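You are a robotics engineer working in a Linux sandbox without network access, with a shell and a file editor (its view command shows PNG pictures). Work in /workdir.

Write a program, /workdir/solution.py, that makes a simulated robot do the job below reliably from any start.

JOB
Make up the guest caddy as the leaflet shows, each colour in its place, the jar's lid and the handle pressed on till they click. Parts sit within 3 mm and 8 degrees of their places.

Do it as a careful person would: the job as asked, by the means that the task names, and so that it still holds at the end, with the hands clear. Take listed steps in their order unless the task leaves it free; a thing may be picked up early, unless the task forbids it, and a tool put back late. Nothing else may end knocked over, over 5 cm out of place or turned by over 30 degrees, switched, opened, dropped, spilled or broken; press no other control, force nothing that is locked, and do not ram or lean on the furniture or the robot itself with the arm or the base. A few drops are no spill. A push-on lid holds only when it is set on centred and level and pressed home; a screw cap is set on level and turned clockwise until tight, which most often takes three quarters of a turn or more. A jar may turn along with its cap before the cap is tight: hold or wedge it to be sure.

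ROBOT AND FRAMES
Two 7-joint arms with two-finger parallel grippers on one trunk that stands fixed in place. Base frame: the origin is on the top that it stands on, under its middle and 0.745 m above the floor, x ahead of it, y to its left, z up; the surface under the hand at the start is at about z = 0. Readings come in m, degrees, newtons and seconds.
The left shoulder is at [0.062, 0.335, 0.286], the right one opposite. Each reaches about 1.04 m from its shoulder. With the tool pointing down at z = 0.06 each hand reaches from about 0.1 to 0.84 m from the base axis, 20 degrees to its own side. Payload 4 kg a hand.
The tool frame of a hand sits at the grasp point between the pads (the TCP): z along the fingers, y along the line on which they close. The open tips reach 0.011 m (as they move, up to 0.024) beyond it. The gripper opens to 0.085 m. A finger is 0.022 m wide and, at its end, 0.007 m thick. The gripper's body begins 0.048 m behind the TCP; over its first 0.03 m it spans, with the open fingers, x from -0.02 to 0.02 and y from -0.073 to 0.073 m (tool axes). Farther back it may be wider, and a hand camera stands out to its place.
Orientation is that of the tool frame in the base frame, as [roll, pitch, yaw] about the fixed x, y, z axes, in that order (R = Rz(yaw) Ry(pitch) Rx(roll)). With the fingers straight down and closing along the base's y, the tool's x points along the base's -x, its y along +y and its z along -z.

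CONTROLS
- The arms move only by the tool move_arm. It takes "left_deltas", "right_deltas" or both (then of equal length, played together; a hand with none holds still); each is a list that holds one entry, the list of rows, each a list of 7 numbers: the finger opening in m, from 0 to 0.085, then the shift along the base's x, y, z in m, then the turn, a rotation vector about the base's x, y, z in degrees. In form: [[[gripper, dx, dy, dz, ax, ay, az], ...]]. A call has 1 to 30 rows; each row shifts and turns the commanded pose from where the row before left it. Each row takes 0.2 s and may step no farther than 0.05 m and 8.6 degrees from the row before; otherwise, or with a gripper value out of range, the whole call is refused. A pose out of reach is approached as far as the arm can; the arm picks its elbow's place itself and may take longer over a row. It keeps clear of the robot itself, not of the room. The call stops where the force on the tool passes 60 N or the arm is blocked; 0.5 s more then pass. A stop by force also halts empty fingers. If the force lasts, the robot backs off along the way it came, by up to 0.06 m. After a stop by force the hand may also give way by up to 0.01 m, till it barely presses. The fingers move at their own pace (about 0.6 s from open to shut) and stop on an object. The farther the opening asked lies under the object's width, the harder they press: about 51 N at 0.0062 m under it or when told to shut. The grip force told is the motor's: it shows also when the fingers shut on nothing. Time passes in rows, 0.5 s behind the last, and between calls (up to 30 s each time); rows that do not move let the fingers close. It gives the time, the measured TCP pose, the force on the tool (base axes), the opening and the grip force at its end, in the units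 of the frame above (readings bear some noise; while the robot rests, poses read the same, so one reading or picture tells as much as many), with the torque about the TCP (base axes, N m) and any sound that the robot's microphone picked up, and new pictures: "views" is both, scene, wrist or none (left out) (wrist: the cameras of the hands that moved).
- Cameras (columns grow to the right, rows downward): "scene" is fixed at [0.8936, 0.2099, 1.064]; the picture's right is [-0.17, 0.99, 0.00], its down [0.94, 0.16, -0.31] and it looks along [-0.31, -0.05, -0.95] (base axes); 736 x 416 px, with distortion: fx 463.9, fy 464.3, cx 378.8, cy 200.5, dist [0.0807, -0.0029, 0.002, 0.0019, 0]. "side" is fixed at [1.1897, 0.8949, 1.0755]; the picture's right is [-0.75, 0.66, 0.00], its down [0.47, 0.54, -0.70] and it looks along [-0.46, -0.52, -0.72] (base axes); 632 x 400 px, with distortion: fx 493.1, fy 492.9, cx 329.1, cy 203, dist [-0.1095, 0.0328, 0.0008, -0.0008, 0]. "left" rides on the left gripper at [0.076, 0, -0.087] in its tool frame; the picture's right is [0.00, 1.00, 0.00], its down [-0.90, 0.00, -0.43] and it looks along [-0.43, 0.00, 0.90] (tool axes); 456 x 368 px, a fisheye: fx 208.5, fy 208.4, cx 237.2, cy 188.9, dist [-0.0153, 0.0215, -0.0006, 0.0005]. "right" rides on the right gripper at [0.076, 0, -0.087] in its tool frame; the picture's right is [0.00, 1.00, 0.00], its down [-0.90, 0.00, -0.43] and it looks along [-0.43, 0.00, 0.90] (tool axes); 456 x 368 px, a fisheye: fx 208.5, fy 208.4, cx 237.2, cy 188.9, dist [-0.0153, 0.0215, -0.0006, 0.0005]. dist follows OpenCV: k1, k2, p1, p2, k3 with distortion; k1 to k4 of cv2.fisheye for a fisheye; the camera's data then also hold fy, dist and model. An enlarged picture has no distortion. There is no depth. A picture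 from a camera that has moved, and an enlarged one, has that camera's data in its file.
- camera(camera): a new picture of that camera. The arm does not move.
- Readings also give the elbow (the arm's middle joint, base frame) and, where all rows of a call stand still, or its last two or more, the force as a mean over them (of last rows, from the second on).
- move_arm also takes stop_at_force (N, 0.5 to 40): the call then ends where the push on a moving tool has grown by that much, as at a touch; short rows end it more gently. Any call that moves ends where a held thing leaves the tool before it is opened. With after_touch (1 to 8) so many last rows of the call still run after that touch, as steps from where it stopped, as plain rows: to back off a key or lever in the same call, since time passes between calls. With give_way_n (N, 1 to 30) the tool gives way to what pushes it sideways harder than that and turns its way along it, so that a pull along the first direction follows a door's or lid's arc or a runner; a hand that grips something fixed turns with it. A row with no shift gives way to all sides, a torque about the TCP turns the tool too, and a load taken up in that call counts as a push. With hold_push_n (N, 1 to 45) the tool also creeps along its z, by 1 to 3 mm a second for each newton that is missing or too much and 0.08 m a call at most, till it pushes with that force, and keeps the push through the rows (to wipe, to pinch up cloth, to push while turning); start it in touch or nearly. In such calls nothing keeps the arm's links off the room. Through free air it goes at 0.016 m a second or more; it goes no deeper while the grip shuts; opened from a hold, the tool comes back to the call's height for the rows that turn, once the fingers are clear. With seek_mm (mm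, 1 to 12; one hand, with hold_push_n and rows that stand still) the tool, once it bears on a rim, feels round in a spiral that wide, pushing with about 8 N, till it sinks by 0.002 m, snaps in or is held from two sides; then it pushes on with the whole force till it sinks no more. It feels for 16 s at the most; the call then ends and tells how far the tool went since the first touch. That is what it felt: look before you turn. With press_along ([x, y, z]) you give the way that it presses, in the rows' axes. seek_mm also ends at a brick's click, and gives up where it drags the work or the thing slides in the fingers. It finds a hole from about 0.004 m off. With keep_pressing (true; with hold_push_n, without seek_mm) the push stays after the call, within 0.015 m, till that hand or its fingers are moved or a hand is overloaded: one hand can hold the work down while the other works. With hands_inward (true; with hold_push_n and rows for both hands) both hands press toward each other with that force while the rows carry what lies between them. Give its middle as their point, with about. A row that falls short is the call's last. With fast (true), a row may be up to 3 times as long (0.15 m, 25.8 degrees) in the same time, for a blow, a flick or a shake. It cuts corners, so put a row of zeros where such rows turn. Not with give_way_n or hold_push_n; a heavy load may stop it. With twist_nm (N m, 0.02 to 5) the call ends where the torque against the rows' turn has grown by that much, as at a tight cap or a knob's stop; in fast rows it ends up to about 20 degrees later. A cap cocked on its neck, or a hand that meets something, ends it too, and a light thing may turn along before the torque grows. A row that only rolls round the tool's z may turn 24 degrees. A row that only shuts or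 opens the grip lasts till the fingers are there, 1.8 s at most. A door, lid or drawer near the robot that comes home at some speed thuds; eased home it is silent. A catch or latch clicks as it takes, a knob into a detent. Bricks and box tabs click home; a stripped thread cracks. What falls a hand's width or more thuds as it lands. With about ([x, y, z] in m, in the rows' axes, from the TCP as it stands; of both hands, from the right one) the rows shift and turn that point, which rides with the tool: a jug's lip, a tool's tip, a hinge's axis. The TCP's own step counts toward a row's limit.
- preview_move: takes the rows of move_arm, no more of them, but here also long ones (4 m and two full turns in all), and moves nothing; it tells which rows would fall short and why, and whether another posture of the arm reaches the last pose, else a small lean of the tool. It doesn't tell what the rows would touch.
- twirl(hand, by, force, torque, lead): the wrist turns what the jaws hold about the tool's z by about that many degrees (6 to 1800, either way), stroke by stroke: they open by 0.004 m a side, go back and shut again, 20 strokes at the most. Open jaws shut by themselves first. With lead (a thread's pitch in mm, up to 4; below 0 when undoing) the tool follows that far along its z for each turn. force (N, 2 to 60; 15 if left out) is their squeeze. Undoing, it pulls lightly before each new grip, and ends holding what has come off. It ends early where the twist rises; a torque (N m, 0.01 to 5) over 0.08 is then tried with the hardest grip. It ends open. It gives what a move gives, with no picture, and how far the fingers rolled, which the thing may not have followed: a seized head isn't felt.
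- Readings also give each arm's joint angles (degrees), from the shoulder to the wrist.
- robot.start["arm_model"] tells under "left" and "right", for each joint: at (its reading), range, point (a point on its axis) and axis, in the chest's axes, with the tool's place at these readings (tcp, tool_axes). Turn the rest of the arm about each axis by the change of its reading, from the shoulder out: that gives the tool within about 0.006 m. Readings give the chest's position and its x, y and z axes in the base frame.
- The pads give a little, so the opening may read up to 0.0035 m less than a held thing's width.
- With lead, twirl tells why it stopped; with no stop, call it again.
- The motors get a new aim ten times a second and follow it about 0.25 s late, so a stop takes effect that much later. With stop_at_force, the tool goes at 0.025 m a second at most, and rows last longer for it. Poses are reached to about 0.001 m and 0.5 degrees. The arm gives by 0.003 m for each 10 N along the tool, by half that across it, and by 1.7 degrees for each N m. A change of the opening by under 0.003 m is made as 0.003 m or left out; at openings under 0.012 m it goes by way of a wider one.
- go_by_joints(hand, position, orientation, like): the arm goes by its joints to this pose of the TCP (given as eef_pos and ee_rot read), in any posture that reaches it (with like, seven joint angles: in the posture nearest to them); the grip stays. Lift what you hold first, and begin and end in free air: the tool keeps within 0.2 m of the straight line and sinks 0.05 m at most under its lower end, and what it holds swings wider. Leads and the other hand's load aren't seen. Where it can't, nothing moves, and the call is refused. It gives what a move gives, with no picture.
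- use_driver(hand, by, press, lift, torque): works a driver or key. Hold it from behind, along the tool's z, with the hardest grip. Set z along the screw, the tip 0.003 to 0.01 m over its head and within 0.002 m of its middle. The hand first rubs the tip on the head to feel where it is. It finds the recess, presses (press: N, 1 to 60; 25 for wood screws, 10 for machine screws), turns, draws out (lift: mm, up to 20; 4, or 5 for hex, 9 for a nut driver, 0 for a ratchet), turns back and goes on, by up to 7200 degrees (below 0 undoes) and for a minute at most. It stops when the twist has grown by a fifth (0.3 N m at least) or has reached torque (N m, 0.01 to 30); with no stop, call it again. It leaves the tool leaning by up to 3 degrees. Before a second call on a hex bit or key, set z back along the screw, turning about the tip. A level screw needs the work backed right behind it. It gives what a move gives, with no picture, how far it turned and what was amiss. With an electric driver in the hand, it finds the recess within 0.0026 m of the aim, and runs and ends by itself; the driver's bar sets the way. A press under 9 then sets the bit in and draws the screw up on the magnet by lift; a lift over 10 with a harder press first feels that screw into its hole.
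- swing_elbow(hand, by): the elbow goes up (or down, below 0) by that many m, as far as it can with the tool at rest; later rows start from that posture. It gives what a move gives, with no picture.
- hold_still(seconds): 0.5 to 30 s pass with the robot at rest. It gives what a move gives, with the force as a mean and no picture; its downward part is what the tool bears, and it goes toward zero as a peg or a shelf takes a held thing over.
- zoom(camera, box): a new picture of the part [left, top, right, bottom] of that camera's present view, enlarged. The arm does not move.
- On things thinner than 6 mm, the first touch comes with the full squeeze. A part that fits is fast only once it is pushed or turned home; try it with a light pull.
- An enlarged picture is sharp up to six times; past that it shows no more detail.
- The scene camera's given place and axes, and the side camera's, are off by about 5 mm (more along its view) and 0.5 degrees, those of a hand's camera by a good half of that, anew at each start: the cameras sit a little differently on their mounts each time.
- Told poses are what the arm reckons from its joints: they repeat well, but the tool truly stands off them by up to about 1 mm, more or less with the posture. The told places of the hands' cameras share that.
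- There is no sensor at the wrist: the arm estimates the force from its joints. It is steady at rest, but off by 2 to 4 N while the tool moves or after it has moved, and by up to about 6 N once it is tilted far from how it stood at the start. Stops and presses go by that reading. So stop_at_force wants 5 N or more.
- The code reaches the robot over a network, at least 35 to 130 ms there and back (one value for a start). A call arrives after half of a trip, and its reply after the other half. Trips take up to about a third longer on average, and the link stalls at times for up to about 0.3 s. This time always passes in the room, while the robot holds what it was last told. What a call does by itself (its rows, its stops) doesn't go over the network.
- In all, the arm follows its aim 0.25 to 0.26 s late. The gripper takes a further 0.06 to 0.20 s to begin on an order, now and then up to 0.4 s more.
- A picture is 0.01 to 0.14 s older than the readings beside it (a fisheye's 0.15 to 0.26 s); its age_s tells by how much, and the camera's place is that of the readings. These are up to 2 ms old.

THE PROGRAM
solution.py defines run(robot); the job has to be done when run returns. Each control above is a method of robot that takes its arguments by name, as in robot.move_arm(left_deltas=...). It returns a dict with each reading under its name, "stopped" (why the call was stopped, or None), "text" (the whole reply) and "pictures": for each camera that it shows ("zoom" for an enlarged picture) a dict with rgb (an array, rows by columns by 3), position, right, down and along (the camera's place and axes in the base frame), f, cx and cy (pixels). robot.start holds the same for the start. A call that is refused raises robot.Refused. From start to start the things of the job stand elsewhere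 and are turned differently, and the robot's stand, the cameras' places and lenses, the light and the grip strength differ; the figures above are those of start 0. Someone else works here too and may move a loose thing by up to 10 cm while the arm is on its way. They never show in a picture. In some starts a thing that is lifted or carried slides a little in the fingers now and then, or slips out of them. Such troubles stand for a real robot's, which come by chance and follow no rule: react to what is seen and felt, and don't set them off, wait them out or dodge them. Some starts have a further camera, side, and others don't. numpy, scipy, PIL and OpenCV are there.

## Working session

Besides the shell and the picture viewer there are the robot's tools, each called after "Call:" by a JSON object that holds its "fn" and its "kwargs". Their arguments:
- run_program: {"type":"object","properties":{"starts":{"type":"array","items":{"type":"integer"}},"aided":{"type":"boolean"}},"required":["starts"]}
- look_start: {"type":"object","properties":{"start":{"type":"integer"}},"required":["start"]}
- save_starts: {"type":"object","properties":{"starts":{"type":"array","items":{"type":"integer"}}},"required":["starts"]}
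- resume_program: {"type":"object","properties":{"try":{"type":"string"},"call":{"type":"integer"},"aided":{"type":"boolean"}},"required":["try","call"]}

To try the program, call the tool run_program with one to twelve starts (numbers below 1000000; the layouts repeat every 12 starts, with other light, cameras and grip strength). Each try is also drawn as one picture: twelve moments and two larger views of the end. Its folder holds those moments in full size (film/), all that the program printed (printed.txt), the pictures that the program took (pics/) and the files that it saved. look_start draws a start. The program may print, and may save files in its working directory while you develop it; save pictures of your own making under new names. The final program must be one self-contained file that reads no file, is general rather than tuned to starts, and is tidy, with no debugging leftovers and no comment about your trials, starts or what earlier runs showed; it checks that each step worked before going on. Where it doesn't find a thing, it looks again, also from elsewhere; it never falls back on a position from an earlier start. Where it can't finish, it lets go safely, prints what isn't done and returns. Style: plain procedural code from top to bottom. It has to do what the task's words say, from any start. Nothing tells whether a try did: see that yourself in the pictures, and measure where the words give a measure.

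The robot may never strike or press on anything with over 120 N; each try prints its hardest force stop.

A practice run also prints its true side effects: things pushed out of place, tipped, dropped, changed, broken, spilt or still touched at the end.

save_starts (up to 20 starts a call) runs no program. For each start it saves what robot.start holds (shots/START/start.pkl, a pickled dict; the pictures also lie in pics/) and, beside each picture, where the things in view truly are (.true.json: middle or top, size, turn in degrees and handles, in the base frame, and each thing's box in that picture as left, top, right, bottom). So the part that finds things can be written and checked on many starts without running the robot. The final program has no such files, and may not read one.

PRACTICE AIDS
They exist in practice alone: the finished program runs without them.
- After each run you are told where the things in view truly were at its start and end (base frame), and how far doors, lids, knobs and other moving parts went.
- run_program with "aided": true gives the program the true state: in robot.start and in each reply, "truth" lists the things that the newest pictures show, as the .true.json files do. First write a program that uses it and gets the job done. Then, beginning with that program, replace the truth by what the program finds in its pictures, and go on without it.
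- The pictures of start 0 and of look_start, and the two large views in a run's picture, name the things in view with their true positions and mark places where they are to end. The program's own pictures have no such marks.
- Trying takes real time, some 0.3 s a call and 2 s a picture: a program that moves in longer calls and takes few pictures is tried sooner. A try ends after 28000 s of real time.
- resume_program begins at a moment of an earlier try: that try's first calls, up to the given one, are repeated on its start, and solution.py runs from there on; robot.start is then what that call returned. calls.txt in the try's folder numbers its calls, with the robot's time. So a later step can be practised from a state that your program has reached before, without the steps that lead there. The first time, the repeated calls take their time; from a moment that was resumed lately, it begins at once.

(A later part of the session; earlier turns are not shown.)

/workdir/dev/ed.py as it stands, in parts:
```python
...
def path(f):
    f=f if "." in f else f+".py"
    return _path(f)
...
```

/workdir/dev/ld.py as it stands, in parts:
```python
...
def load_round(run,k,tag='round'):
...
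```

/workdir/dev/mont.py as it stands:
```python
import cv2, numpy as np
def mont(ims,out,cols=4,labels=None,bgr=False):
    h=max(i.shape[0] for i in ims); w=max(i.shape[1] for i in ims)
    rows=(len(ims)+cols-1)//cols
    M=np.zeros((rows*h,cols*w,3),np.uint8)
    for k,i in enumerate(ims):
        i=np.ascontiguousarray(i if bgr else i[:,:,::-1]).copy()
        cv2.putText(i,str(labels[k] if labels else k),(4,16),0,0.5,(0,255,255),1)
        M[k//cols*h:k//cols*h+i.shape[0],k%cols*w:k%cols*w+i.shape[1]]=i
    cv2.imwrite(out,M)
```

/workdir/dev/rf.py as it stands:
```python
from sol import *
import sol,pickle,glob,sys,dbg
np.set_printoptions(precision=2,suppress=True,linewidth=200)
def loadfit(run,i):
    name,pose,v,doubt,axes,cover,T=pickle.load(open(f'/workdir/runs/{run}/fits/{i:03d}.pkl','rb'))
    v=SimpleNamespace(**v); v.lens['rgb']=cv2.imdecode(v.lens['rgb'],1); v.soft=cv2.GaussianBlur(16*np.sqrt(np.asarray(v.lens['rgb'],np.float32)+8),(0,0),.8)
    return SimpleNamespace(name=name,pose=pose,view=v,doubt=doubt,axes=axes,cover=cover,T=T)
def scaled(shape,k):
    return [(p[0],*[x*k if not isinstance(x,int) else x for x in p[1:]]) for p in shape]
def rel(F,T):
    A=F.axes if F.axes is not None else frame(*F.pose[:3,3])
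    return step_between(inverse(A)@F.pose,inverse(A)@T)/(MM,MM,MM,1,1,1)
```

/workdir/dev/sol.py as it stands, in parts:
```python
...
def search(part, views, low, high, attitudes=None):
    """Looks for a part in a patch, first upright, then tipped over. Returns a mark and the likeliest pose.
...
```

View /workdir/runs/033_start36/film.png

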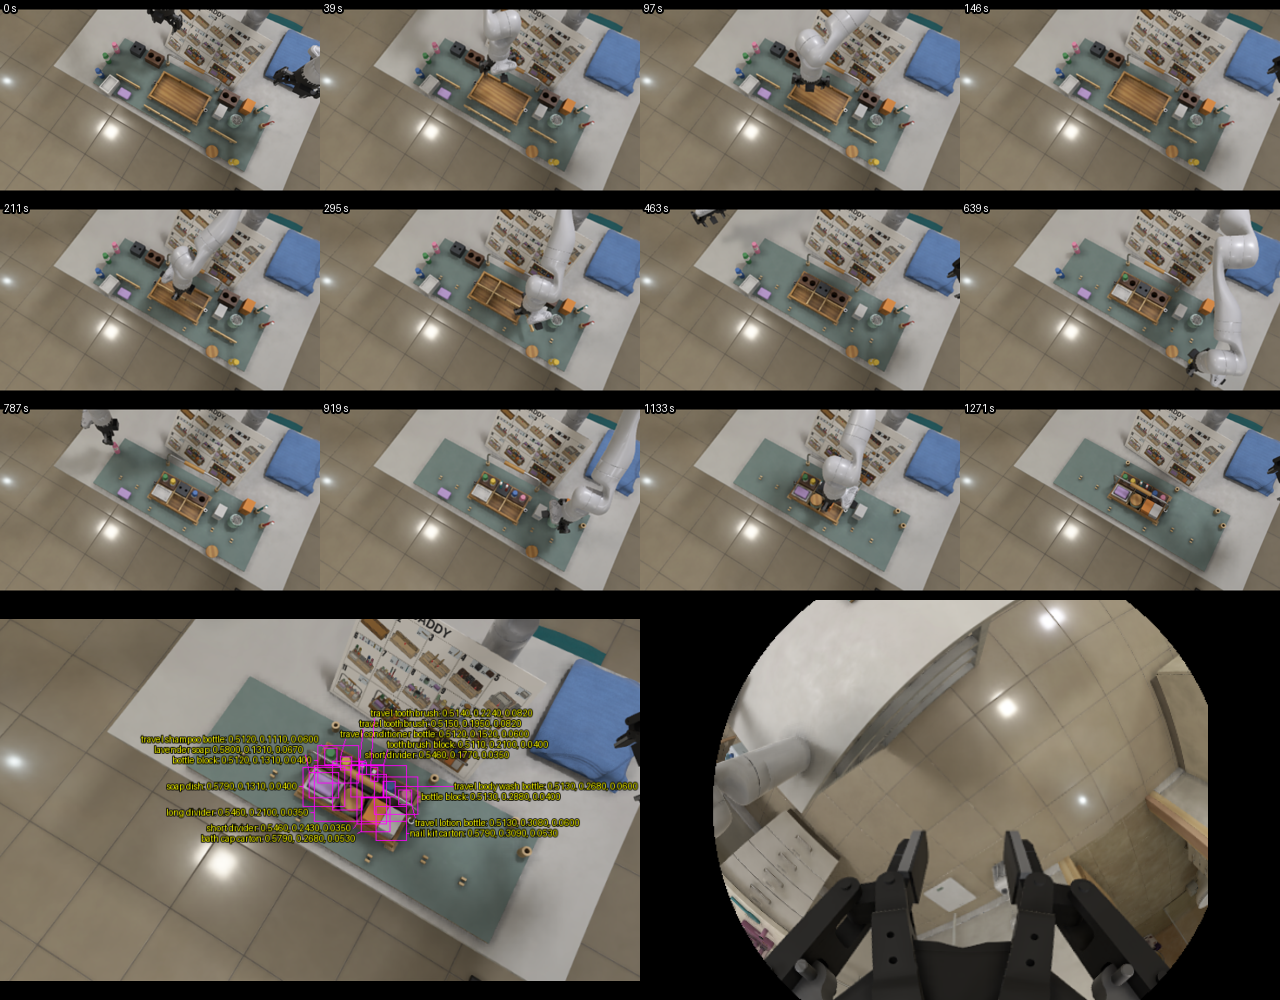

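Call:
{"fn": "run_program", "kwargs": {"starts": [1018,1019,1020,1021,1022,1023,1024,1025], "aided": true}}

```text
start 1018: the program ran to its end; ended at 1585 s after 909 calls; force stops 0; side effects: none; picture: runs/034_start1018/film.png
truly, at the start (base frame, m): long divider middle [0.668, 0.21, 0.029], turned 90.0 degrees; short divider middle [0.605, -0.045, 0.029], turned 90.0 degrees; short divider middle [0.605, 0.465, 0.029], turned 90.0 degrees; bottle block middle [0.437, 0.005, 0.034], turned 90.0 degrees; bottle block middle [0.437, 0.415, 0.034], turned 90.0 degrees; toothbrush block middle [0.437, -0.095, 0.034], turned 90.0 degrees; soap dish middle [0.522, -0.005, 0.034], turned 90.0 degrees; lavender soap middle [0.687, -0.092, 0.023], turned 106.0 degrees; travel shampoo bottle middle [0.553, -0.162, 0.054], turned -78.0 degrees; travel conditioner bottle middle [0.681, 0.546, 0.054], turned -112.0 degrees; travel body wash bottle middle [0.437, -0.172, 0.054], turned 90.0 degrees; travel lotion bottle middle [0.525, -0.095, 0.054], turned 90.0 degrees; travel toothbrush middle [0.428, 0.554, 0.076], turned 90.0 degrees; travel toothbrush middle [0.478, 0.602, 0.076], turned 90.0 degrees; bath cap carton middle [0.437, 0.502, 0.047], turned 90.0 degrees; nail kit carton middle [0.522, 0.406, 0.047], turned 90.0 degrees
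truly, at the end (base frame, m): long divider middle [0.546, 0.21, 0.035], turned -90.0 degrees; short divider middle [0.545, 0.176, 0.035], turned 180.0 degrees; short divider middle [0.546, 0.243, 0.035], turned 0.0 degrees; bottle block middle [0.513, 0.132, 0.04], turned 90.0 degrees; bottle block middle [0.512, 0.287, 0.04], turned 91.0 degrees; toothbrush block middle [0.511, 0.21, 0.04], turned 89.0 degrees; soap dish middle [0.58, 0.131, 0.04], turned 90.0 degrees; lavender soap middle [0.58, 0.131, 0.067], turned 90.0 degrees; travel shampoo bottle middle [0.512, 0.112, 0.06], turned -77.0 degrees; travel conditioner bottle middle [0.513, 0.151, 0.06], turned -132.0 degrees; travel body wash bottle middle [0.512, 0.266, 0.06], turned 90.0 degrees; travel lotion bottle middle [0.512, 0.308, 0.06], turned 87.0 degrees; travel toothbrush middle [0.514, 0.195, 0.082], turned 90.0 degrees; travel toothbrush middle [0.514, 0.226, 0.082], turned 89.0 degrees; bath cap carton middle [0.58, 0.267, 0.053], turned 90.0 degrees; nail kit carton middle [0.579, 0.309, 0.053], turned 90.0 degrees

start 1019: the program ran to its end; ended at 2075 s after 1196 calls; force stops 0; side effects: none; picture: runs/034_start1019/film.png
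truly, at the start (base frame, m): long divider middle [0.668, 0.21, 0.029], turned 90.0 degrees; short divider middle [0.605, -0.045, 0.029], turned 90.0 degrees; short divider middle [0.605, 0.465, 0.029], turned 90.0 degrees; bottle block middle [0.437, 0.005, 0.034], turned 90.0 degrees; bottle block middle [0.437, 0.415, 0.034], turned 90.0 degrees; toothbrush block middle [0.468, -0.095, 0.034], turned -133.0 degrees; soap dish middle [0.545, -0.011, 0.034], turned -4.0 degrees; lavender soap middle [0.657, -0.084, 0.023], turned 140.0 degrees; travel shampoo bottle middle [0.604, -0.174, 0.054], turned -52.0 degrees; travel conditioner bottle middle [0.557, 0.554, 0.054], turned -123.0 degrees; travel body wash bottle middle [0.416, -0.168, 0.054], turned 64.0 degrees; travel lotion bottle middle [0.511, -0.177, 0.054], turned -43.0 degrees; travel toothbrush middle [0.428, 0.554, 0.076], turned 90.0 degrees; travel toothbrush middle [0.478, 0.602, 0.076], turned 90.0 degrees; bath cap carton middle [0.437, 0.502, 0.047], turned 90.0 degrees; nail kit carton middle [0.522, 0.406, 0.047], turned 90.0 degrees
truly, at the end (base frame, m): long divider middle [0.545, 0.209, 0.035], turned 90.0 degrees; short divider middle [0.546, 0.176, 0.035], turned -180.0 degrees; short divider middle [0.545, 0.243, 0.035], turned 0.0 degrees; bottle block middle [0.512, 0.132, 0.04], turned 91.0 degrees; bottle block middle [0.512, 0.288, 0.04], turned 90.0 degrees; toothbrush block middle [0.511, 0.209, 0.04], turned -91.0 degrees; soap dish middle [0.58, 0.13, 0.04], turned 90.0 degrees; lavender soap middle [0.58, 0.13, 0.067], turned 90.0 degrees; travel shampoo bottle middle [0.512, 0.111, 0.06], turned -56.0 degrees; travel conditioner bottle middle [0.511, 0.153, 0.06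], turned -117.0 degrees; travel body wash bottle middle [0.512, 0.267, 0.06], turned 64.0 degrees; travel lotion bottle middle [0.512, 0.308, 0.06], turned -49.0 degrees; travel toothbrush middle [0.513, 0.194, 0.082], turned 91.0 degrees; travel toothbrush middle [0.514, 0.224, 0.082], turned 89.0 degrees; bath cap carton middle [0.579, 0.268, 0.053], turned 90.0 degrees; nail kit carton middle [0.579, 0.308, 0.053], turned 90.0 degrees
FAILED there is no way to take the handle

start 1020: the program ran to its end; ended at 5617 s after 3013 calls; force stops 0; side effects: none; picture: runs/034_start1020/film.png
truly, at the start (base frame, m): long divider middle [0.668, 0.21, 0.029], turned 90.0 degrees; short divider middle [0.605, -0.045, 0.029], turned 90.0 degrees; short divider middle [0.605, 0.465, 0.029], turned 90.0 degrees; bottle block middle [0.437, 0.005, 0.034], turned 90.0 degrees; bottle block middle [0.437, 0.415, 0.034], turned 90.0 degrees; toothbrush block middle [0.437, -0.095, 0.034], turned 90.0 degrees; soap dish middle [0.667, -0.11, 0.034], turned 174.0 degrees; lavender soap middle [0.665, -0.03, 0.023], turned 90.0 degrees; travel shampoo bottle middle [0.562, -0.194, 0.054], turned 146.0 degrees; travel conditioner bottle middle [0.688, 0.553, 0.054], turned 137.0 degrees; travel body wash bottle middle [0.644, -0.179, 0.054], turned -74.0 degrees; travel lotion bottle middle [0.492, -0.188, 0.054], turned -65.0 degrees; travel toothbrush middle [0.428, 0.554, 0.076], turned 90.0 degrees; travel toothbrush middle [0.478, 0.602, 0.076], turned 90.0 degrees; bath cap carton middle [0.437, 0.502, 0.047], turned 90.0 degrees; nail kit carton middle [0.522, 0.406, 0.047], turned 90.0 degrees
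truly, at the end (base frame, m): long divider middle [0.544, 0.209, 0.035], turned 90.0 degrees; short divider middle [0.547, 0.175, 0.053], turned 0.0 degrees; short divider middle [0.544, 0.242, 0.035], turned 0.0 degrees; bottle block middle [0.511, 0.129, 0.04], turned 90.0 degrees; bottle block middle [0.51, 0.288, 0.04], turned 90.0 degrees; toothbrush block middle [0.512, 0.208, 0.042], turned 90.0 degrees; soap dish middle [0.494, -0.009, 0.034], turned -179.0 degrees; lavender soap middle [0.664, -0.031, 0.023], turned 90.0 degrees; travel shampoo bottle middle [0.511, 0.11, 0.06], turned 146.0 degrees; travel conditioner bottle middle [0.571, 0.207, 0.052], turned 57.0 degrees; travel body wash bottle middle [0.511, 0.267, 0.06], turned -78.0 degrees; travel lotion bottle middle [0.511, 0.308, 0.06], turned -64.0 degrees; travel toothbrush middle [0.52, 0.194, 0.082], turned 101.0 degrees; travel toothbrush middle [0.52, 0.223, 0.082], turned 79.0 degrees; bath cap carton middle [0.578, 0.267, 0.053], turned 90.0 degrees; nail kit carton middle [0.577, 0.308, 0.053], turned 90.0 degrees
FAILED the soap dish does not go into its place
FAILED the yellow bottle does not go into its place
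FAILED the jar does not go into its place
FAILED there is no way to take the handle

start 1021: the program ran to its end; ended at 1564 s after 935 calls; force stops 0; side effects: none; picture: runs/034_start1021/film.png
truly, at the start (base frame, m): long divider middle [0.668, 0.21, 0.029], turned 90.0 degrees; short divider middle [0.605, -0.045, 0.029], turned 90.0 degrees; short divider middle [0.605, 0.465, 0.029], turned 90.0 degrees; bottle block middle [0.528, 0.003, 0.034], turned 28.0 degrees; bottle block middle [0.437, 0.415, 0.034], turned 90.0 degrees; toothbrush block middle [0.521, -0.177, 0.034], turned 138.0 degrees; soap dish middle [0.625, -0.183, 0.034], turned -145.0 degrees; lavender soap middle [0.668, -0.016, 0.023], turned 37.0 degrees; travel shampoo bottle middle [0.652, -0.09, 0.054], turned 173.0 degrees; travel conditioner bottle middle [0.438, 0.595, 0.054], turned 166.0 degrees; travel body wash bottle middle [0.45, -0.119, 0.054], turned 58.0 degrees; travel lotion bottle middle [0.567, -0.076, 0.054], turned -40.0 degrees; travel toothbrush middle [0.428, 0.554, 0.076], turned 90.0 degrees; travel toothbrush middle [0.478, 0.602, 0.076], turned 90.0 degrees; bath cap carton middle [0.437, 0.502, 0.047], turned 90.0 degrees; nail kit carton middle [0.522, 0.406, 0.047], turned 90.0 degrees
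truly, at the end (base frame, m): long divider middle [0.545, 0.21, 0.035], turned 90.0 degrees; short divider middle [0.545, 0.177, 0.035], turned -180.0 degrees; short divider middle [0.545, 0.243, 0.035], turned 180.0 degrees; bottle block middle [0.512, 0.132, 0.04], turned 90.0 degrees; bottle block middle [0.512, 0.288, 0.04], turned 90.0 degrees; toothbrush block middle [0.511, 0.209, 0.04], turned 91.0 degrees; soap dish middle [0.579, 0.132, 0.04], turned -90.0 degrees; lavender soap middle [0.579, 0.132, 0.067], turned 90.0 degrees; travel shampoo bottle middle [0.512, 0.111, 0.06], turned 177.0 degrees; travel conditioner bottle middle [0.512, 0.152, 0.06], turned -178.0 degrees; travel body wash bottle middle [0.511, 0.267, 0.06], turned 57.0 degrees; travel lotion bottle middle [0.512, 0.309, 0.06], turned -45.0 degrees; travel toothbrush middle [0.486, 0.385, 0.044], turned -178.0 degrees; travel toothbrush middle [0.513, 0.224, 0.082], turned 90.0 degrees; bath cap carton middle [0.578, 0.268, 0.053], turned 91.0 degrees; nail kit carton middle [0.579, 0.309, 0.053], turned 90.0 degrees
FAILED there is no way to take the teal toothbrush

start 1022: the program ran to its end; ended at 2400 s after 1383 calls; force stops 0; side effects: none; picture: runs/034_start1022/film.png
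truly, at the start (base frame, m): long divider middle [0.55, -0.041, 0.029], turned 45.0 degrees; short divider middle [0.325, -0.177, 0.029], turned 45.0 degrees; short divider middle [0.686, 0.184, 0.029], turned 45.0 degrees; bottle block middle [0.242, -0.023, 0.034], turned 45.0 degrees; bottle block middle [0.572, 0.325, 0.034], turned 59.0 degrees; toothbrush block middle [0.171, -0.093, 0.034], turned 45.0 degrees; soap dish middle [0.295, -0.09, 0.034], turned 45.0 degrees; lavender soap middle [0.356, -0.235, 0.023], turned 93.0 degrees; travel shampoo bottle middle [0.316, -0.298, 0.054], turned 28.0 degrees; travel conditioner bottle middle [0.771, 0.259, 0.054], turned -121.0 degrees; travel body wash bottle middle [0.188, -0.163, 0.054], turned 76.0 degrees; travel lotion bottle middle [0.267, -0.177, 0.054], turned -179.0 degrees; travel toothbrush middle [0.624, 0.372, 0.076], turned 45.0 degrees; travel toothbrush middle [0.693, 0.371, 0.076], turned 45.0 degrees; bath cap carton middle [0.784, 0.175, 0.047], turned -132.0 degrees; nail kit carton middle [0.585, 0.201, 0.047], turned 45.0 degrees
truly, at the end (base frame, m): long divider middle [0.463, 0.046, 0.035], turned 45.0 degrees; short divider middle [0.44, 0.023, 0.035], turned -45.0 degrees; short divider middle [0.487, 0.069, 0.035], turned 135.0 degrees; bottle block middle [0.383, 0.013, 0.04], turned 46.0 degrees; bottle block middle [0.495, 0.124, 0.04], turned 45.0 degrees; toothbrush block middle [0.438, 0.069, 0.04], turned 45.0 degrees; soap dish middle [0.431, -0.034, 0.04], turned 45.0 degrees; lavender soap middle [0.432, -0.034, 0.067], turned 45.0 degrees; travel shampoo bottle middle [0.37, -0.002, 0.06], turned 27.0 degrees; travel conditioner bottle middle [0.398, 0.028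, 0.06], turned -121.0 degrees; travel body wash bottle middle [0.481, 0.11, 0.06], turned 72.0 degrees; travel lotion bottle middle [0.509, 0.139, 0.06], turned -176.0 degrees; travel toothbrush middle [0.433, 0.172, 0.017], turned -42.0 degrees; travel toothbrush middle [0.445, 0.211, 0.02], turned 170.0 degrees; bath cap carton middle [0.305, -0.08, 0.032], turned -42.0 degrees; nail kit carton middle [0.558, 0.093, 0.053], turned 45.0 degrees
FAILED there is no way to take the teal toothbrush
FAILED there is no way to take the red toothbrush
FAILED the orange carton does not go into its place

start 1023: the program ran to its end; ended at 2334 s after 1505 calls; force stops 0; side effects: none; picture: runs/034_start1023/film.png
truly, at the start (base frame, m): long divider middle [0.668, 0.21, 0.029], turned 90.0 degrees; short divider middle [0.605, -0.045, 0.029], turned 90.0 degrees; short divider middle [0.605, 0.465, 0.029], turned 90.0 degrees; bottle block middle [0.437, 0.005, 0.034], turned 90.0 degrees; bottle block middle [0.437, 0.415, 0.034], turned 90.0 degrees; toothbrush block middle [0.437, -0.095, 0.034], turned 90.0 degrees; soap dish middle [0.539, -0.016, 0.034], turned 1.0 degrees; lavender soap middle [0.667, -0.11, 0.023], turned 110.0 degrees; travel shampoo bottle middle [0.547, -0.142, 0.054], turned -136.0 degrees; travel conditioner bottle middle [0.595, 0.607, 0.054], turned -160.0 degrees; travel body wash bottle middle [0.461, -0.181, 0.054], turned 178.0 degrees; travel lotion bottle middle [0.617, -0.183, 0.054], turned 138.0 degrees; travel toothbrush middle [0.428, 0.554, 0.076], turned 90.0 degrees; travel toothbrush middle [0.478, 0.602, 0.076], turned 90.0 degrees; bath cap carton middle [0.437, 0.502, 0.047], turned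 90.0 degrees; nail kit carton middle [0.658, 0.401, 0.047], turned -69.0 degrees
truly, at the end (base frame, m): long divider middle [0.546, 0.209, 0.035], turned 90.0 degrees; short divider middle [0.545, 0.177, 0.035], turned 180.0 degrees; short divider middle [0.546, 0.243, 0.035], turned 180.0 degrees; bottle block middle [0.512, 0.132, 0.04], turned 90.0 degrees; bottle block middle [0.512, 0.287, 0.04], turned 90.0 degrees; toothbrush block middle [0.512, 0.21, 0.04], turned 89.0 degrees; soap dish middle [0.58, 0.13, 0.04], turned -90.0 degrees; lavender soap middle [0.579, 0.133, 0.073], turned 86.0 degrees; travel shampoo bottle middle [0.512, 0.112, 0.06], turned -136.0 degrees; travel conditioner bottle middle [0.512, 0.153, 0.06], turned -161.0 degrees; travel body wash bottle middle [0.512, 0.267, 0.06], turned 176.0 degrees; travel lotion bottle middle [0.512, 0.307, 0.06], turned 139.0 degrees; travel toothbrush middle [0.515, 0.195, 0.082], turned 90.0 degrees; travel toothbrush middle [0.515, 0.225, 0.082], turned 90.0 degrees; bath cap carton middle [0.578, 0.267, 0.053], turned 90.0 degrees; nail kit carton middle [0.578, 0.308, 0.053], turned -90.0 degrees
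FAILED the soap does not go into its place

start 1024: the program ran to its end; ended at 1832 s after 1107 calls; force stops 0; side effects: none; picture: runs/034_start1024/film.png
truly, at the start (base frame, m): long divider middle [0.668, 0.21, 0.029], turned 90.0 degrees; short divider middle [0.605, -0.045, 0.029], turned 90.0 degrees; short divider middle [0.605, 0.465, 0.029], turned 90.0 degrees; bottle block middle [0.437, 0.005, 0.034], turned 90.0 degrees; bottle block middle [0.437, 0.415, 0.034], turned 90.0 degrees; toothbrush block middle [0.537, -0.102, 0.034], turned -94.0 degrees; soap dish middle [0.522, -0.005, 0.034], turned 90.0 degrees; lavender soap middle [0.676, -0.089, 0.023], turned -129.0 degrees; travel shampoo bottle middle [0.673, -0.013, 0.054], turned 43.0 degrees; travel conditioner bottle middle [0.548, 0.567, 0.054], turned -172.0 degrees; travel body wash bottle middle [0.595, -0.17, 0.054], turned 135.0 degrees; travel lotion bottle middle [0.472, -0.165, 0.054], turned 118.0 degrees; travel toothbrush middle [0.428, 0.554, 0.076], turned 90.0 degrees; travel toothbrush middle [0.478, 0.602, 0.076], turned 90.0 degrees; bath cap carton middle [0.437, 0.502, 0.047], turned 90.0 degrees; nail kit carton middle [0.65, 0.439, 0.047], turned 6.0 degrees
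truly, at the end (base frame, m): long divider middle [0.545, 0.21, 0.035], turned 90.0 degrees; short divider middle [0.545, 0.177, 0.035], turned -180.0 degrees; short divider middle [0.545, 0.243, 0.035], turned 0.0 degrees; bottle block middle [0.512, 0.131, 0.04], turned 91.0 degrees; bottle block middle [0.512, 0.289, 0.04], turned 90.0 degrees; toothbrush block middle [0.511, 0.21, 0.04], turned -91.0 degrees; soap dish middle [0.579, 0.132, 0.04], turned 90.0 degrees; lavender soap middle [0.579, 0.131, 0.067], turned -90.0 degrees; travel shampoo bottle middle [0.512, 0.111, 0.06], turned 48.0 degrees; travel conditioner bottle middle [0.512, 0.151, 0.06], turned -171.0 degrees; travel body wash bottle middle [0.512, 0.268, 0.06], turned 141.0 degrees; travel lotion bottle middle [0.512, 0.309, 0.06], turned 117.0 degrees; travel toothbrush middle [0.513, 0.194, 0.082], turned 88.0 degrees; travel toothbrush middle [0.491, 0.468, 0.017], turned 12.0 degrees; bath cap carton middle [0.579, 0.269, 0.053], turned 89.0 degrees; nail kit carton middle [0.579, 0.31, 0.053], turned 90.0 degrees
FAILED there is no way to take the red toothbrush

start 1025: the program ran to its end; ended at 1957 s after 1022 calls; force stops 0; side effects: guest lid on the floor; picture: runs/034_start1025/film.png
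truly, at the start (base frame, m): long divider middle [0.585, -0.076, 0.029], turned 45.0 degrees; short divider middle [0.361, -0.212, 0.029], turned 45.0 degrees; short divider middle [0.721, 0.148, 0.029], turned 45.0 degrees; bottle block middle [0.277, -0.058, 0.034], turned 45.0 degrees; bottle block middle [0.567, 0.232, 0.034], turned 45.0 degrees; toothbrush block middle [0.206, -0.129, 0.034], turned 45.0 degrees; soap dish middle [0.33, -0.125, 0.034], turned 45.0 degrees; lavender soap middle [0.4, -0.29, 0.023], turned -113.0 degrees; travel shampoo bottle middle [0.272, -0.254, 0.054], turned -49.0 degrees; travel conditioner bottle middle [0.702, 0.289, 0.054], turned 145.0 degrees; travel body wash bottle middle [0.195, -0.201, 0.054], turned -110.0 degrees; travel lotion bottle middle [0.329, -0.322, 0.054], turned 169.0 degrees; travel toothbrush middle [0.659, 0.337, 0.076], turned 45.0 degrees; travel toothbrush middle [0.728, 0.335, 0.076], turned 45.0 degrees; bath cap carton middle [0.629, 0.293, 0.047], turned 45.0 degrees; nail kit carton middle [0.621, 0.165, 0.047], turned 45.0 degrees
truly, at the end (base frame, m): long divider middle [0.499, 0.01, 0.035], turned 45.0 degrees; short divider middle [0.475, -0.013, 0.035], turned -45.0 degrees; short divider middle [0.522, 0.034, 0.035], turned -45.0 degrees; bottle block middle [0.42, -0.021, 0.04], turned 45.0 degrees; bottle block middle [0.53, 0.089, 0.04], turned 45.0 degrees; toothbrush block middle [0.474, 0.035, 0.04], turned 45.0 degrees; soap dish middle [0.468, -0.069, 0.04], turned 45.0 degrees; lavender soap middle [0.468, -0.07, 0.067], turned -135.0 degrees; travel shampoo bottle middle [0.405, -0.036, 0.06], turned -46.0 degrees; travel conditioner bottle middle [0.434, -0.007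, 0.06], turned 145.0 degrees; travel body wash bottle middle [0.516, 0.075, 0.06], turned -109.0 degrees; travel lotion bottle middle [0.545, 0.103, 0.06], turned 171.0 degrees; travel toothbrush middle [0.466, 0.022, 0.082], turned 44.0 degrees; travel toothbrush middle [0.487, 0.044, 0.082], turned 44.0 degrees; bath cap carton middle [0.563, 0.028, 0.053], turned 44.0 degrees; nail kit carton middle [0.592, 0.057, 0.053], turned 44.0 degrees
FAILED the jar's lid was not found
FAILED there is no way to take the handle
```

```bash
cd /workdir; python3 dev/st.py 034 | cut -c1-420; grep -h "   at " runs/034_*/log.txt | awk '{print $4}' | sort -n | tail -5 | tr '\n' ' '
```

```text
== 034_start1018
   long divider: pll6 LOST@0,0,62 F(0.99)t91/90e1 ofr34 over:rest pll6 ok
   right short divider: pll6 LOST@60,255,40 F(1.00)t0/0e1 pll6 ok
   yellow bottle: pll27 LOST@-35,-58,96 F(0.97)t26/27e1 pll27 ok
   soap: rer40 LOST@33,-251,51 F(1.02)t0/0e2 pll40 ok
   white carton: pll55 LOST@-23,196,51 F(1.02)t0/0e1 pll55 ok
== 034_start1019
   left short divider: plr6 LOST@38,-153,75 F(0.97)t91/90e0 ofl34 over:rest plr6 pll6 ok
   left bottle block: pll58 LOST@-90,-173,160 F(1.02)t0/0e1 pll58 ok
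   toothbrush block: pll58 LOST@-67,-234,76 F(0.93)t0/0e1 pll58 ok
   yellow bottle: pll27 LOST@-18,84,100 F(0.99)t0/0e1 pll27 ok
   blue bottle: pll27 LOST@-128,-377,40 F(0.99)t0/0e1 pll27 ok
   teal toothbrush: pll9 LOST@-84,200,100 F(0.87)t91/90e2 rel10 ofr10 over:place over:place ok
   red toothbrush: pll9 LOST@-58,275,100 F(0.89)t54/54e1 rel9 pll9 ok
   jar's lid: pll55 LOST@99,208,51 F(0.98) pll55 ok
   handle: pll18 LOST@-25,0,120 F(0.73) FAILED
== 034_start1020
   long divider: pll6 LOST@123,0,51 F(1.00)t0/0e1 pll6 ok
   left short divider: pll6 LOST@9,-65,70 F(0.95)t94/92e1 rel34 ofr34 F(0.98)t92/90e1 ofr34 F(0.99)t90/90e1 left bottle block:rel58 LOST@-108,-205,41 F(left bottle block1.02)t0/0e1 left bottle block:rel58 LOST@-107,-205,41 F(left bottle block1.02)t0/0e0 left bottle block:rel58 ofr34 over:rest LOST@60,-255,28 F(0.97)t3/8e7 pll6 pll6 LOST@4,-34,74 F(0.97)t1/8e16 ok
   right short divider: pll6 LOST@23,106,70 F(0.96)t69/69e1 ofl34 over:rest pll6 ok
   right bottle block: pll58 LOST@-109,206,40 F(1.02)t0/0e1 pll58 ok
   toothbrush block: pll58 LOST@-108,-305,41 F(1.02)t0/0e1 pll58 ok
   soap dish: rer82 LOST@121,-322,39 F(0.97)t1/0e1 rer82 pll82 LOST@-4,-162,80 F(0.97)t36/37e1 rer58 pll82 pll82 pll82 pll82 pll82 pll82 pll82 pll82 pll82 LOST@-50,-222,41 F(0.98)t0/0e2 pll82 FAILED
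   green bottle: plr27 LOST@7,-359,51 F(0.98)t0/0e2 plr27 ok
   yellow bottle: pll27 LOST@-5,8,80 F(0.90)t54/54e1 rel22 F(0.89)t54/54e1 rel22 F(0.91)t54/53e1 rel22 F(0.88)t56/56e1 rel22 F(0.89)t56/56e1 rer22 F(0.88)t56/56e1 rel22 F(0.89)t56/56e1 rer22 F(0.89)t56/56e1 rel22 F(0.89)t57/56e0 rer22 F(0.88)t57/57e1 rel27 F(0.91)t57/57e1 rel27 F(0.87)t57/57e1 rer27 F(0.88)t57/57e1 rel22 FAILED
   blue bottle: F(yellow bottle0.88)t57/57e1 rer27 pll27 ok
   teal toothbrush: pll9 LOST@-120,344,40 F(0.97)t0/0e2 pll9 ok
   red toothbrush: pll9 LOST@-71,392,60 F(0.97)t1/0e2 pll9 LOST@-71,392,40 F(0.98)t0/0e2 pll9 ok
   jar: pll56 F(0.92) pll56 LOST@-26,-229,75 F(0.95) rer56 LOST@-31,-295,89 F(0.83) rer56 pll56 F(0.87) pll56 LOST@-45,-306,39 F(0.99) pll56 F(0.90) pll56 pll56 F(0.92) pll56 pll56 F(1.01) pll56 F(0.92) pll56 F(0.92) pll56 FAILED
   orange carton: F(jar0.88) pll55 ok
   handle: pll18 LOST@-74,0,81 F(0.91) pll18 F(0.68) pll18 F(0.66) FAILED
== 034_start1021
   left bottle block: pll58 LOST@-16,-207,61 F(0.99)t0/0e1 pll58 ok
   right bottle block: pll58 LOST@-110,204,70 F(1.02)t0/0e1 pll58 ok
   toothbrush block: pll58 LOST@-24,-339,113 F(1.00)t0/0e0 pll58 ok
   soap dish: rer58 LOST@81,-393,51 F(1.02)t0/0e1 rer58 pll82 ok
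   blue bottle: pll27 LOST@-72,-183,51 F(0.92)t0/0e1 pll27 ok
   pink bottle: pll27 LOST@24,-285,41 F(0.96)t0/0e1 pll27 ok
   teal toothbrush: pll9 LOST@-120,345,40 F(0.95)t0/0e1 pll9 LOST@-67,128,119 F(0.91)t66/67e2 FAILED
   soap: rer40 LOST@19,-221,50 F(0.87)t0/18e6 pll40 F(0.94)t17/18e1 pll40 ok
   jar's lid: pll55 LOST@77,136,64 F(0.92) pll55 ok
== 034_start1022
   long divider: plr6 LOST@123,-2,40 F(1.00)t1/0e1 plr6 ok
   right short divider: pll6 LOST@60,257,39 F(0.88)t0/0e11 pll6 LOST@60,256,19 F(0.90)t1/0e9 pll6 LOST@43,185,101 F(0.98)t90/90e2 ofl34 over:rest plr6 ok
   right bottle block: pll58 LOST@-74,171,160 F(1.02)t0/0e1 pll82 ok
   yellow bottle: rel27 pll27 LOST@-9,-199,41 F(0.93)t0/0e1 pll27 ok
   teal toothbrush: pll9 LOST@-61,103,120 F(0.84)t90/90e2 FAILED
   red toothbrush: pll9 LOST@-48,157,101 F(0.91)t104/103e1 FAILED
   soap: plr40 LOST@123,-277,40 F(1.02)t0/0e1 plr40 LOST@63,-145,81 F(0.87)t0/0e0 rel40 pll40 ok
   orange carton: rel40 pll55 LOST@-27,-130,121 F(1.06)t89/90e1 rel55 rel55 rel55 rel55 rel55 rel55 rel55 rel55 rel55 rel55 rel55 rel55 FAILED
   handle: pll18 LOST@-123,0,40 F(0.82) pll18 ok
== 034_start1023
   right short divider: pll6 LOST@0,34,61 F(0.91)t90/89e1 ofl34 over:rest pll6 pll6 F(0.94)t0/0e0 ok
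   soap dish: pll82 LOST@17,-138,80 F(0.98)t90/90e1 rel82 pll82 ok
   pink bottle: rer27 LOST@63,-373,49 F(0.96)t0/0e1 rer27 pll27 ok
   soap: rer40 pll40 pll40 LOST@34,-79,72 F(0.94)t0/0e5 pll40 pll40 pll40 pll40 pll40 pll40 pll40 pll40 pll40 pll40 pll40 LOST@34,-78,96 FAILED
   jar's lid: F(soap0.96)t0/0e5 pll55 LOST@110,229,102 F(1.02) pll55 ok
== 034_start1024
   left bottle block: pll58 LOST@-57,-120,124 F(0.88)t0/0e0 pll82 ok
   toothbrush block: pll58 LOST@-8,-311,40 F(0.84)t0/0e1 pll58 ok
   blue bottle: rer27 LOST@5,-245,51 F(0.99)t0/0e2 pll27 ok
   teal toothbrush: pll9 LOST@-62,105,120 F(0.91)t27/27e1 pll9 F(0.93)t0/0e1 ok
   red toothbrush: pll9 LOST@-60,286,101 F(0.93)t90/90e1 FAILED
   jar: pll56 LOST@14,172,92 F(0.91) pll56 LOST@17,116,120 F(0.89) rel56 rer56 pll56 ok
   white carton: pll55 LOST@96,210,50 F(1.02)t0/0e1 pll55 ok
   handle: pll18 LOST@-123,0,40 F(0.88) pll18 LOST@-124,0,40 F(0.88) pll18 ok
== 034_start1025
   left short divider: plr6 LOST@60,-255,40 F(0.90)t0/0e0 plr6 ok
   toothbrush block: pll58 LOST@-108,-305,114 F(0.98)t0/0e0 pll58 ok
   green bottle: pll27 LOST@27,-347,40 F(1.00)t0/0e1 pll27 ok
   teal toothbrush: pll9 LOST@-33,-17,120 F(0.92)t90/90e1 ofr10 over:place ok
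   jar's lid: rel55 LOST@48,-11,112 F(0.46) FAILED
   handle: plr18 LOST@-49,1,120 F(0.84) FAILED
259.7926 268.11 271.5737 338.3419 377.1267 
```

```bash
cd /workdir; f() { awk "/STEP $2 t/{f=1;print;next} /STEP /{f=0} f" runs/$1/log.txt | grep -v "search\|mould\|doubted\|   at " | cut -c1-150 | sed -n "$3"; }; f 034_start1020 "yellow bottle" 8,30p; echo; f 034_start1022 "orange carton" 12,36p; echo; f 034_start1023 soap 8,48p
```

```text
[1542] find_again yellow bottle 0.8997 [ 56.01   3.76  16.63 -32.02 -53.51  99.01]
[1542]    TRUE yellow bottle [ 23.92 -10.69  40.93] tilt 54 ('tilt', 54, 'miss', array([0.9, 1.1, 0.3]))
[1542] plan yellow bottle rest left 0.022 0.035 8.7089
[1551]    fit 190 grip bottle 0.9 [-0.52 -0.18 -0.62 -0.23  0.54  0.  ]
[1556] grip 27.3 21.8
[1574] dump round 7 yellow bottle
[1574] find_again yellow bottle 0.8861 [ 51.36  13.03  16.8  -21.   -57.94  94.8 ]
[1574]    TRUE yellow bottle [21.9  -5.7  40.92] tilt 54 ('tilt', 54, 'miss', array([0.6, 0.8, 0.5]))
[1574] plan yellow bottle rest left 0.022 0.035 8.2425
[1583]    fit 191 grip bottle 0.92 [-0.1  -0.41 -0.79 -0.36  0.57 -0.07]
[1588] grip 24.0 12.9
[1606] dump round 8 yellow bottle
[1606] find_again yellow bottle 0.9081 [ 47.07  19.08  16.42  38.75 -37.31 -14.38]
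[1606]    TRUE yellow bottle [19.89 -2.71 40.92] tilt 53 ('tilt', 54, 'miss', array([0.7, 0.8, 0.4]))
[1606] plan yellow bottle rest left 0.022 0.035 9.4083
[1615]    fit 192 grip bottle 0.92 [-0.28 -0.28 -0.83 -0.43  0.56  0.08]
[1623] grip 25.9 17.1
[1641] dump round 9 yellow bottle
[1641] find_again yellow bottle 0.8815 [ 50.8   21.06  16.92  -2.88 -60.17  73.39]
[1641]    TRUE yellow bottle [22.89 -0.7  39.92] tilt 56 ('tilt', 56, 'miss', array([0.4, 0.7, 0.6]))
[1641] plan yellow bottle rest left 0.022 0.035 13.2143
[1650]    fit 193 grip bottle 0.86 [ 0.02  0.02 -0.61 -0.38  0.51  0.12]
[1657]   ! move_arm ['stopped in row 12 (left hand): touch']

[989]   ! move_arm ['heard: thud']
[991] DROP orange carton
[992] LOST orange carton [ -26.81 -130.    120.75    0.12    0.02    0.12]
[1009] dump round 4 orange carton
[1009] find_again orange carton 1.0593 [ -23.44 -165.98   19.25   -1.16  125.67 -128.28]
[1009]    TRUE orange carton [ -23.03 -201.68   19.82] tilt 90 ('tilt', 89, 'miss', array([0.6, 0.4, 0.1]))
[1009] plan orange carton rest left 0.055 0.068 14.0965
[1025]    fit 138 grip carton 1.0 [ 0.21  0.52  1.04  1.37 -0.08  0.23]
[1032] plan orange carton rest left 0.055 0.068 14.0411
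[1046]    fit 139 grip carton 1.0 [-0.64 -0.08  0.57 -0.07 -0.   -0.07]
[1052] plan orange carton rest left 0.055 0.068 12.5979
[1070]    fit 140 grip carton 1.0 [ 0.78  0.09 -0.36  0.25  0.01  0.06]
[1076] plan orange carton rest left 0.055 0.068 12.5402
[1091]    fit 141 grip carton 1.0 [-0.73  0.06  0.47 -0.21 -0.02 -0.07]
[1097] plan orange carton rest left 0.055 0.068 11.0979
[1115]    fit 142 grip carton 1.0 [ 0.82 -0.07 -0.55  0.21  0.01  0.08]
[1122] plan orange carton rest left 0.055 0.068 11.0403
[1138]    fit 143 grip carton 1.0 [-0.67 -0.14  0.6  -0.23 -0.01 -0.07]
[1144] plan orange carton rest left 0.055 0.068 9.5979
[1161]    fit 144 grip carton 1.0 [ 0.56  0.19 -0.43  0.2   0.    0.07]
[1168] plan orange carton rest left 0.055 0.068 9.5404
[1183]    fit 145 grip carton 0.99 [-0.67 -0.45  0.55 -0.23 -0.03 -0.09]
[1189] plan orange carton rest left 0.055 0.068 8.098
[1206]    fit 146 grip carton 1.0 [ 0.77  0.38 -0.62  0.23 -0.03  0.06]
[1212] plan orange carton rest left 0.055 0.068 8.0406

[837] plan soap place left 0.04 0.053 14.2432
[849]    fit 128 grip soap 0.88 [ 0.29  2.07 -0.26 -0.29 -0.01  0.09]
[857] grip 40.0 19.5
[861]    fit 129 measure_in_hand soap 0.99 [-0.47  0.03  0.28  0.04  0.29  0.01]
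[862]    fit 130 measure_hosts tray 0.83 [ 0.79  0.42 -0.24 -0.01  0.01 -0.04]
[863]    fit 131 measure_hosts dish 0.93 [ 0.87  1.54 -0.27 -0.01 -0.    0.24]
[863]    fit 132 measure_hosts dish 0.93 [ 1.12  0.37 -0.21 -0.01 -0.    0.34]
[869]   ! move_arm ['stopped in row 6 (left hand): touch']
[869] put soap short 7.2848 slide 0.0 off [-0.05  0.21  7.28  0.19  0.16  0.21] [0.2, -0.5, 0.9]
[872]    fit 133 measure_in_hand soap 1.0 [ 0.1  -0.11 -0.22  0.03  0.15  0.04]
[873]    fit 134 measure_hosts tray 0.88 [ 0.08  0.01 -0.02 -0.    0.01 -0.04]
[874]    fit 135 measure_hosts dish 0.88 [-0.1  -0.02  0.1  -0.02 -0.    0.11]
[874]    fit 136 measure_hosts dish 0.87 [ 1.04  0.33  0.08 -0.02  0.    0.36]
[880]   ! move_arm ['stopped in row 7 (left hand): touch']
[880] put soap short 7.0111 slide 0.0 off [ 1.26 -0.08  7.01 -0.05  0.23 -0.14] [-1.4, -1.5, 1.6]
[884]    fit 137 look_after soap 0.87 [-0.48 -0.04 -0.2  -0.06 -0.03 -0.07]
[884] plan soap place left 0.04 0.053 14.7235
[891]    fit 138 grip soap 0.87 [-0.26 -0.1  -0.38  0.05 -0.03  0.12]
[896] grip 40.0 20.3
[900] DROP soap
[901] LOST soap [ 34.07 -78.53  71.67  -0.05   0.01   0.36]
[905]    fit 139 look_round soap 0.94 [ 3.68 -1.43  1.55 -0.15  0.04 -1.7 ]
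[905] find_again soap 0.9391 [ 38.16 -79.59  45.58  -0.05   0.04  -1.15]
[905]    TRUE soap [ 37.77 -81.18  61.02] tilt 0 ('tilt', 0, 'miss', array([ 0.4,  1.6, -4.6]))
[905] plan soap place left 0.04 0.053 14.7123
[912]    fit 140 grip soap 0.73 [-0.3   0.75  3.4   0.22  0.   -0.29]
[912]    fit 141 grip soap 0.79 [-0.25  0.38  3.92  0.66 -0.07 -0.27]
[915] grip 40.0 19.9
[919]    fit 142 measure_in_hand soap 1.0 [ 0.4   0.02 -0.37 -0.01  0.21 -0.07]
[920]    fit 143 measure_hosts tray 0.86 [ 0.08 -0.11 -0.17 -0.02  0.01 -0.01]
[921]    fit 144 measure_hosts dish 0.93 [-0.09 -0.12  0.04 -0.02 -0.    0.05]
[921]    fit 145 measure_hosts dish 0.93 [ 0.87  0.34  0.15 -0.02 -0.    0.45]
[927]   ! move_arm ['stopped in row 7 (left hand): touch']
[927] put soap short 6.4798 slide 0.0 off [ 0.07  0.45  6.48 -0.03  0.01 -0.07] [-1.3, -1.7, 0.8]
[930]    fit 146 measure_in_hand soap 1.0 [-0.12 -0.   -0.07  0.03  0.19  0.  ]
[931]    fit 147 measure_hosts tray 0.88 [ 0.04  0.16 -0.04 -0.    0.01 -0.03]
[932]    fit 148 measure_hosts dish 0.88 [-0.02  0.16 -0.18 -0.01 -0.01  0.01]
[932]    fit 149 measure_hosts dish 0.87 [ 0.86  0.4  -0.05 -0.02 -0.    0.42]
[938]   ! move_arm ['stopped in row 6 (left hand): touch']
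[938] put soap short 6.6306 slide 0.0 off [-0.01 -0.58  6.63 -0.02  0.09  0.12] [-1.8, -2.5, 1.2]
[942]    fit 150 look_after soap 0.87 [-0.34 -0.1  -0.13 -0.02 -0.02 -0.06]
```

```bash
cd /workdir; awk '/STEP orange carton t/{f=1} f' runs/034_start1022/log.txt | grep -v "search\|mould\|doubted" | cut -c1-150 | sed -n 26,36p; grep -n "^10[23][0-9]" runs/034_start1022/calls.txt | cut -c1-260 | sed -n 6,14p; f() { awk "/STEP $2 t/{f=1;print;next} /STEP /{f=0} f" runs/$1/log.txt | grep -v "search\|mould\|doubted\|   at " | cut -c1-150 | sed -n "$3"; };  f 034_start1023 "soap dish" 5,30p
```

```text
[1009] plan orange carton rest left 0.055 0.068 14.0965
[1012]    at left 15.8444 [77.9, 61.7, -5.2, 58.7, 27.0, 94.4, 30.1]
[1019]    at left 35.841 [71.3, 58.2, -24.1, 65.9, 42.1, 98.8, 24.5]
[1025]    fit 138 grip carton 1.0 [ 0.21  0.52  1.04  1.37 -0.08  0.23]
[1032] plan orange carton rest left 0.055 0.068 14.0411
[1034]    at left 12.6767 [94.7, 52.8, 15.4, 79.5, 23.0, 69.1, -128.9]
[1040]    at left 35.8878 [72.8, 56.3, -22.0, 70.6, 42.9, 95.5, -153.1]
[1046]    fit 139 grip carton 1.0 [-0.64 -0.08  0.57 -0.07 -0.   -0.07]
[1052] plan orange carton rest left 0.055 0.068 12.5979
[1056]    at left 15.5897 [74.6, 61.2, -13.7, 59.8, 31.6, 94.2, 26.0]
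[1064]    at left 36.7904 [71.8, 58.4, -22.2, 65.2, 40.3, 99.7, 23.8]
1025:1025 1779.8 s zoom
1026:1026 1780.8 s move_arm
1027:1027 1781.7 s swing_elbow
1028:1028 1782.5 s move_arm
1029:1029 1783.3 s move_arm
1030:1030 1784.1 s move_arm
1031:1031 1784.9 s move_arm
1032:1032 1785.7 s move_arm
1033:1033 1790.8 s move_arm
[450] DROP soap dish
[451] LOST soap dish [  17.24 -137.81   79.91    0.06    0.46  144.55]
[474] dump round 2 soap dish
[474] find_again soap dish 0.9782 [  57.55 -198.18   29.08  -81.54   60.69   81.04]
[474]    TRUE soap dish [  51.68 -177.93   28.8 ] tilt 90 ('tilt', 90, 'miss', array([-0.4,  0.8,  0.2]))
[474] plan soap dish rest left 0.082 0.085 9.6987
[476]   arm near leaflet left 0.0429 [-36.4, 79.1, -80.9, 102.8, 70.2, 34.2, 15.5]
[483]    fit 69 grip dish 0.84 [ 0.3   0.42 -0.73 -0.51 -0.17  0.06]
[483]    fit 70 grip dish 0.86 [ 0.12  0.38  0.    0.   -0.    0.06]
[490] grip 82.0 25.0
[496]    fit 71 measure_in_hand dish 0.88 [-0.52  0.8   1.61  0.08  0.05 -0.02]
[498]   ! move_arm ['stopped in row 8 (left hand): touch']
[498] put soap dish short 1.0947 slide 0.0 off [ 0.1   0.26  1.09 -0.06  0.11  0.11] [0.2, -1.2, -1.8]
[502]    fit 72 look_after dish 0.84 [ 0.37 -0.04 -1.05  0.39 -0.46  0.11]
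[502] plan soap dish place left 0.082 0.085 13.0626
[511]    fit 73 grip dish 0.93 [-1.38 -1.01 -0.27 -0.52  0.58  0.08]
[516] grip 82.0 25.0
[520]    fit 74 measure_in_hand dish 0.91 [-0.78 -0.89  0.72 -0.12  0.19  0.13]
[521]    fit 75 measure_hosts tray 0.92 [-0.78 -0.09  0.2   0.03 -0.    0.03]
[527] put soap dish short -0.0701 slide 13.2654 off [ 0.65 -0.74 13.2   0.05  0.19 -0.01] [-0.5, -1.5, -1.0]
[531]    fit 76 look_after dish 0.92 [ 0.38 -0.16 -0.49  0.12 -0.06  0.17]
[531] PLACE soap dish True [ 0.92 -0.87 -0.56] in tray [ 34.42 -79.37   5.44]
```

```bash
cd /workdir/dev; cat > /tmp/v.py <<'EOF'
import sys; sys.path.insert(0,'/workdir/dev')
from ld import *
from rf import loadfit
from mont import mont
part,views,rest=load_round('034_start1023',2)
ims=[np.ascontiguousarray(v.lens['rgb']) for v in views]
for r,i in (('034_start1023',73),('034_start1023',76)):
    F=loadfit(r,i); ims.append(np.ascontiguousarray(F.view.lens['rgb']))
import re
m=re.search(r'fit (\d+) grip dish',open('/workdir/runs/034_start1018/log.txt').read()); ims.append(np.ascontiguousarray(loadfit('034_start1018',int(m[1])).view.lens['rgb']))
mont(ims,'a.png',3)
EOF
python3 /tmp/v.py
```

```text
(no output)
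```

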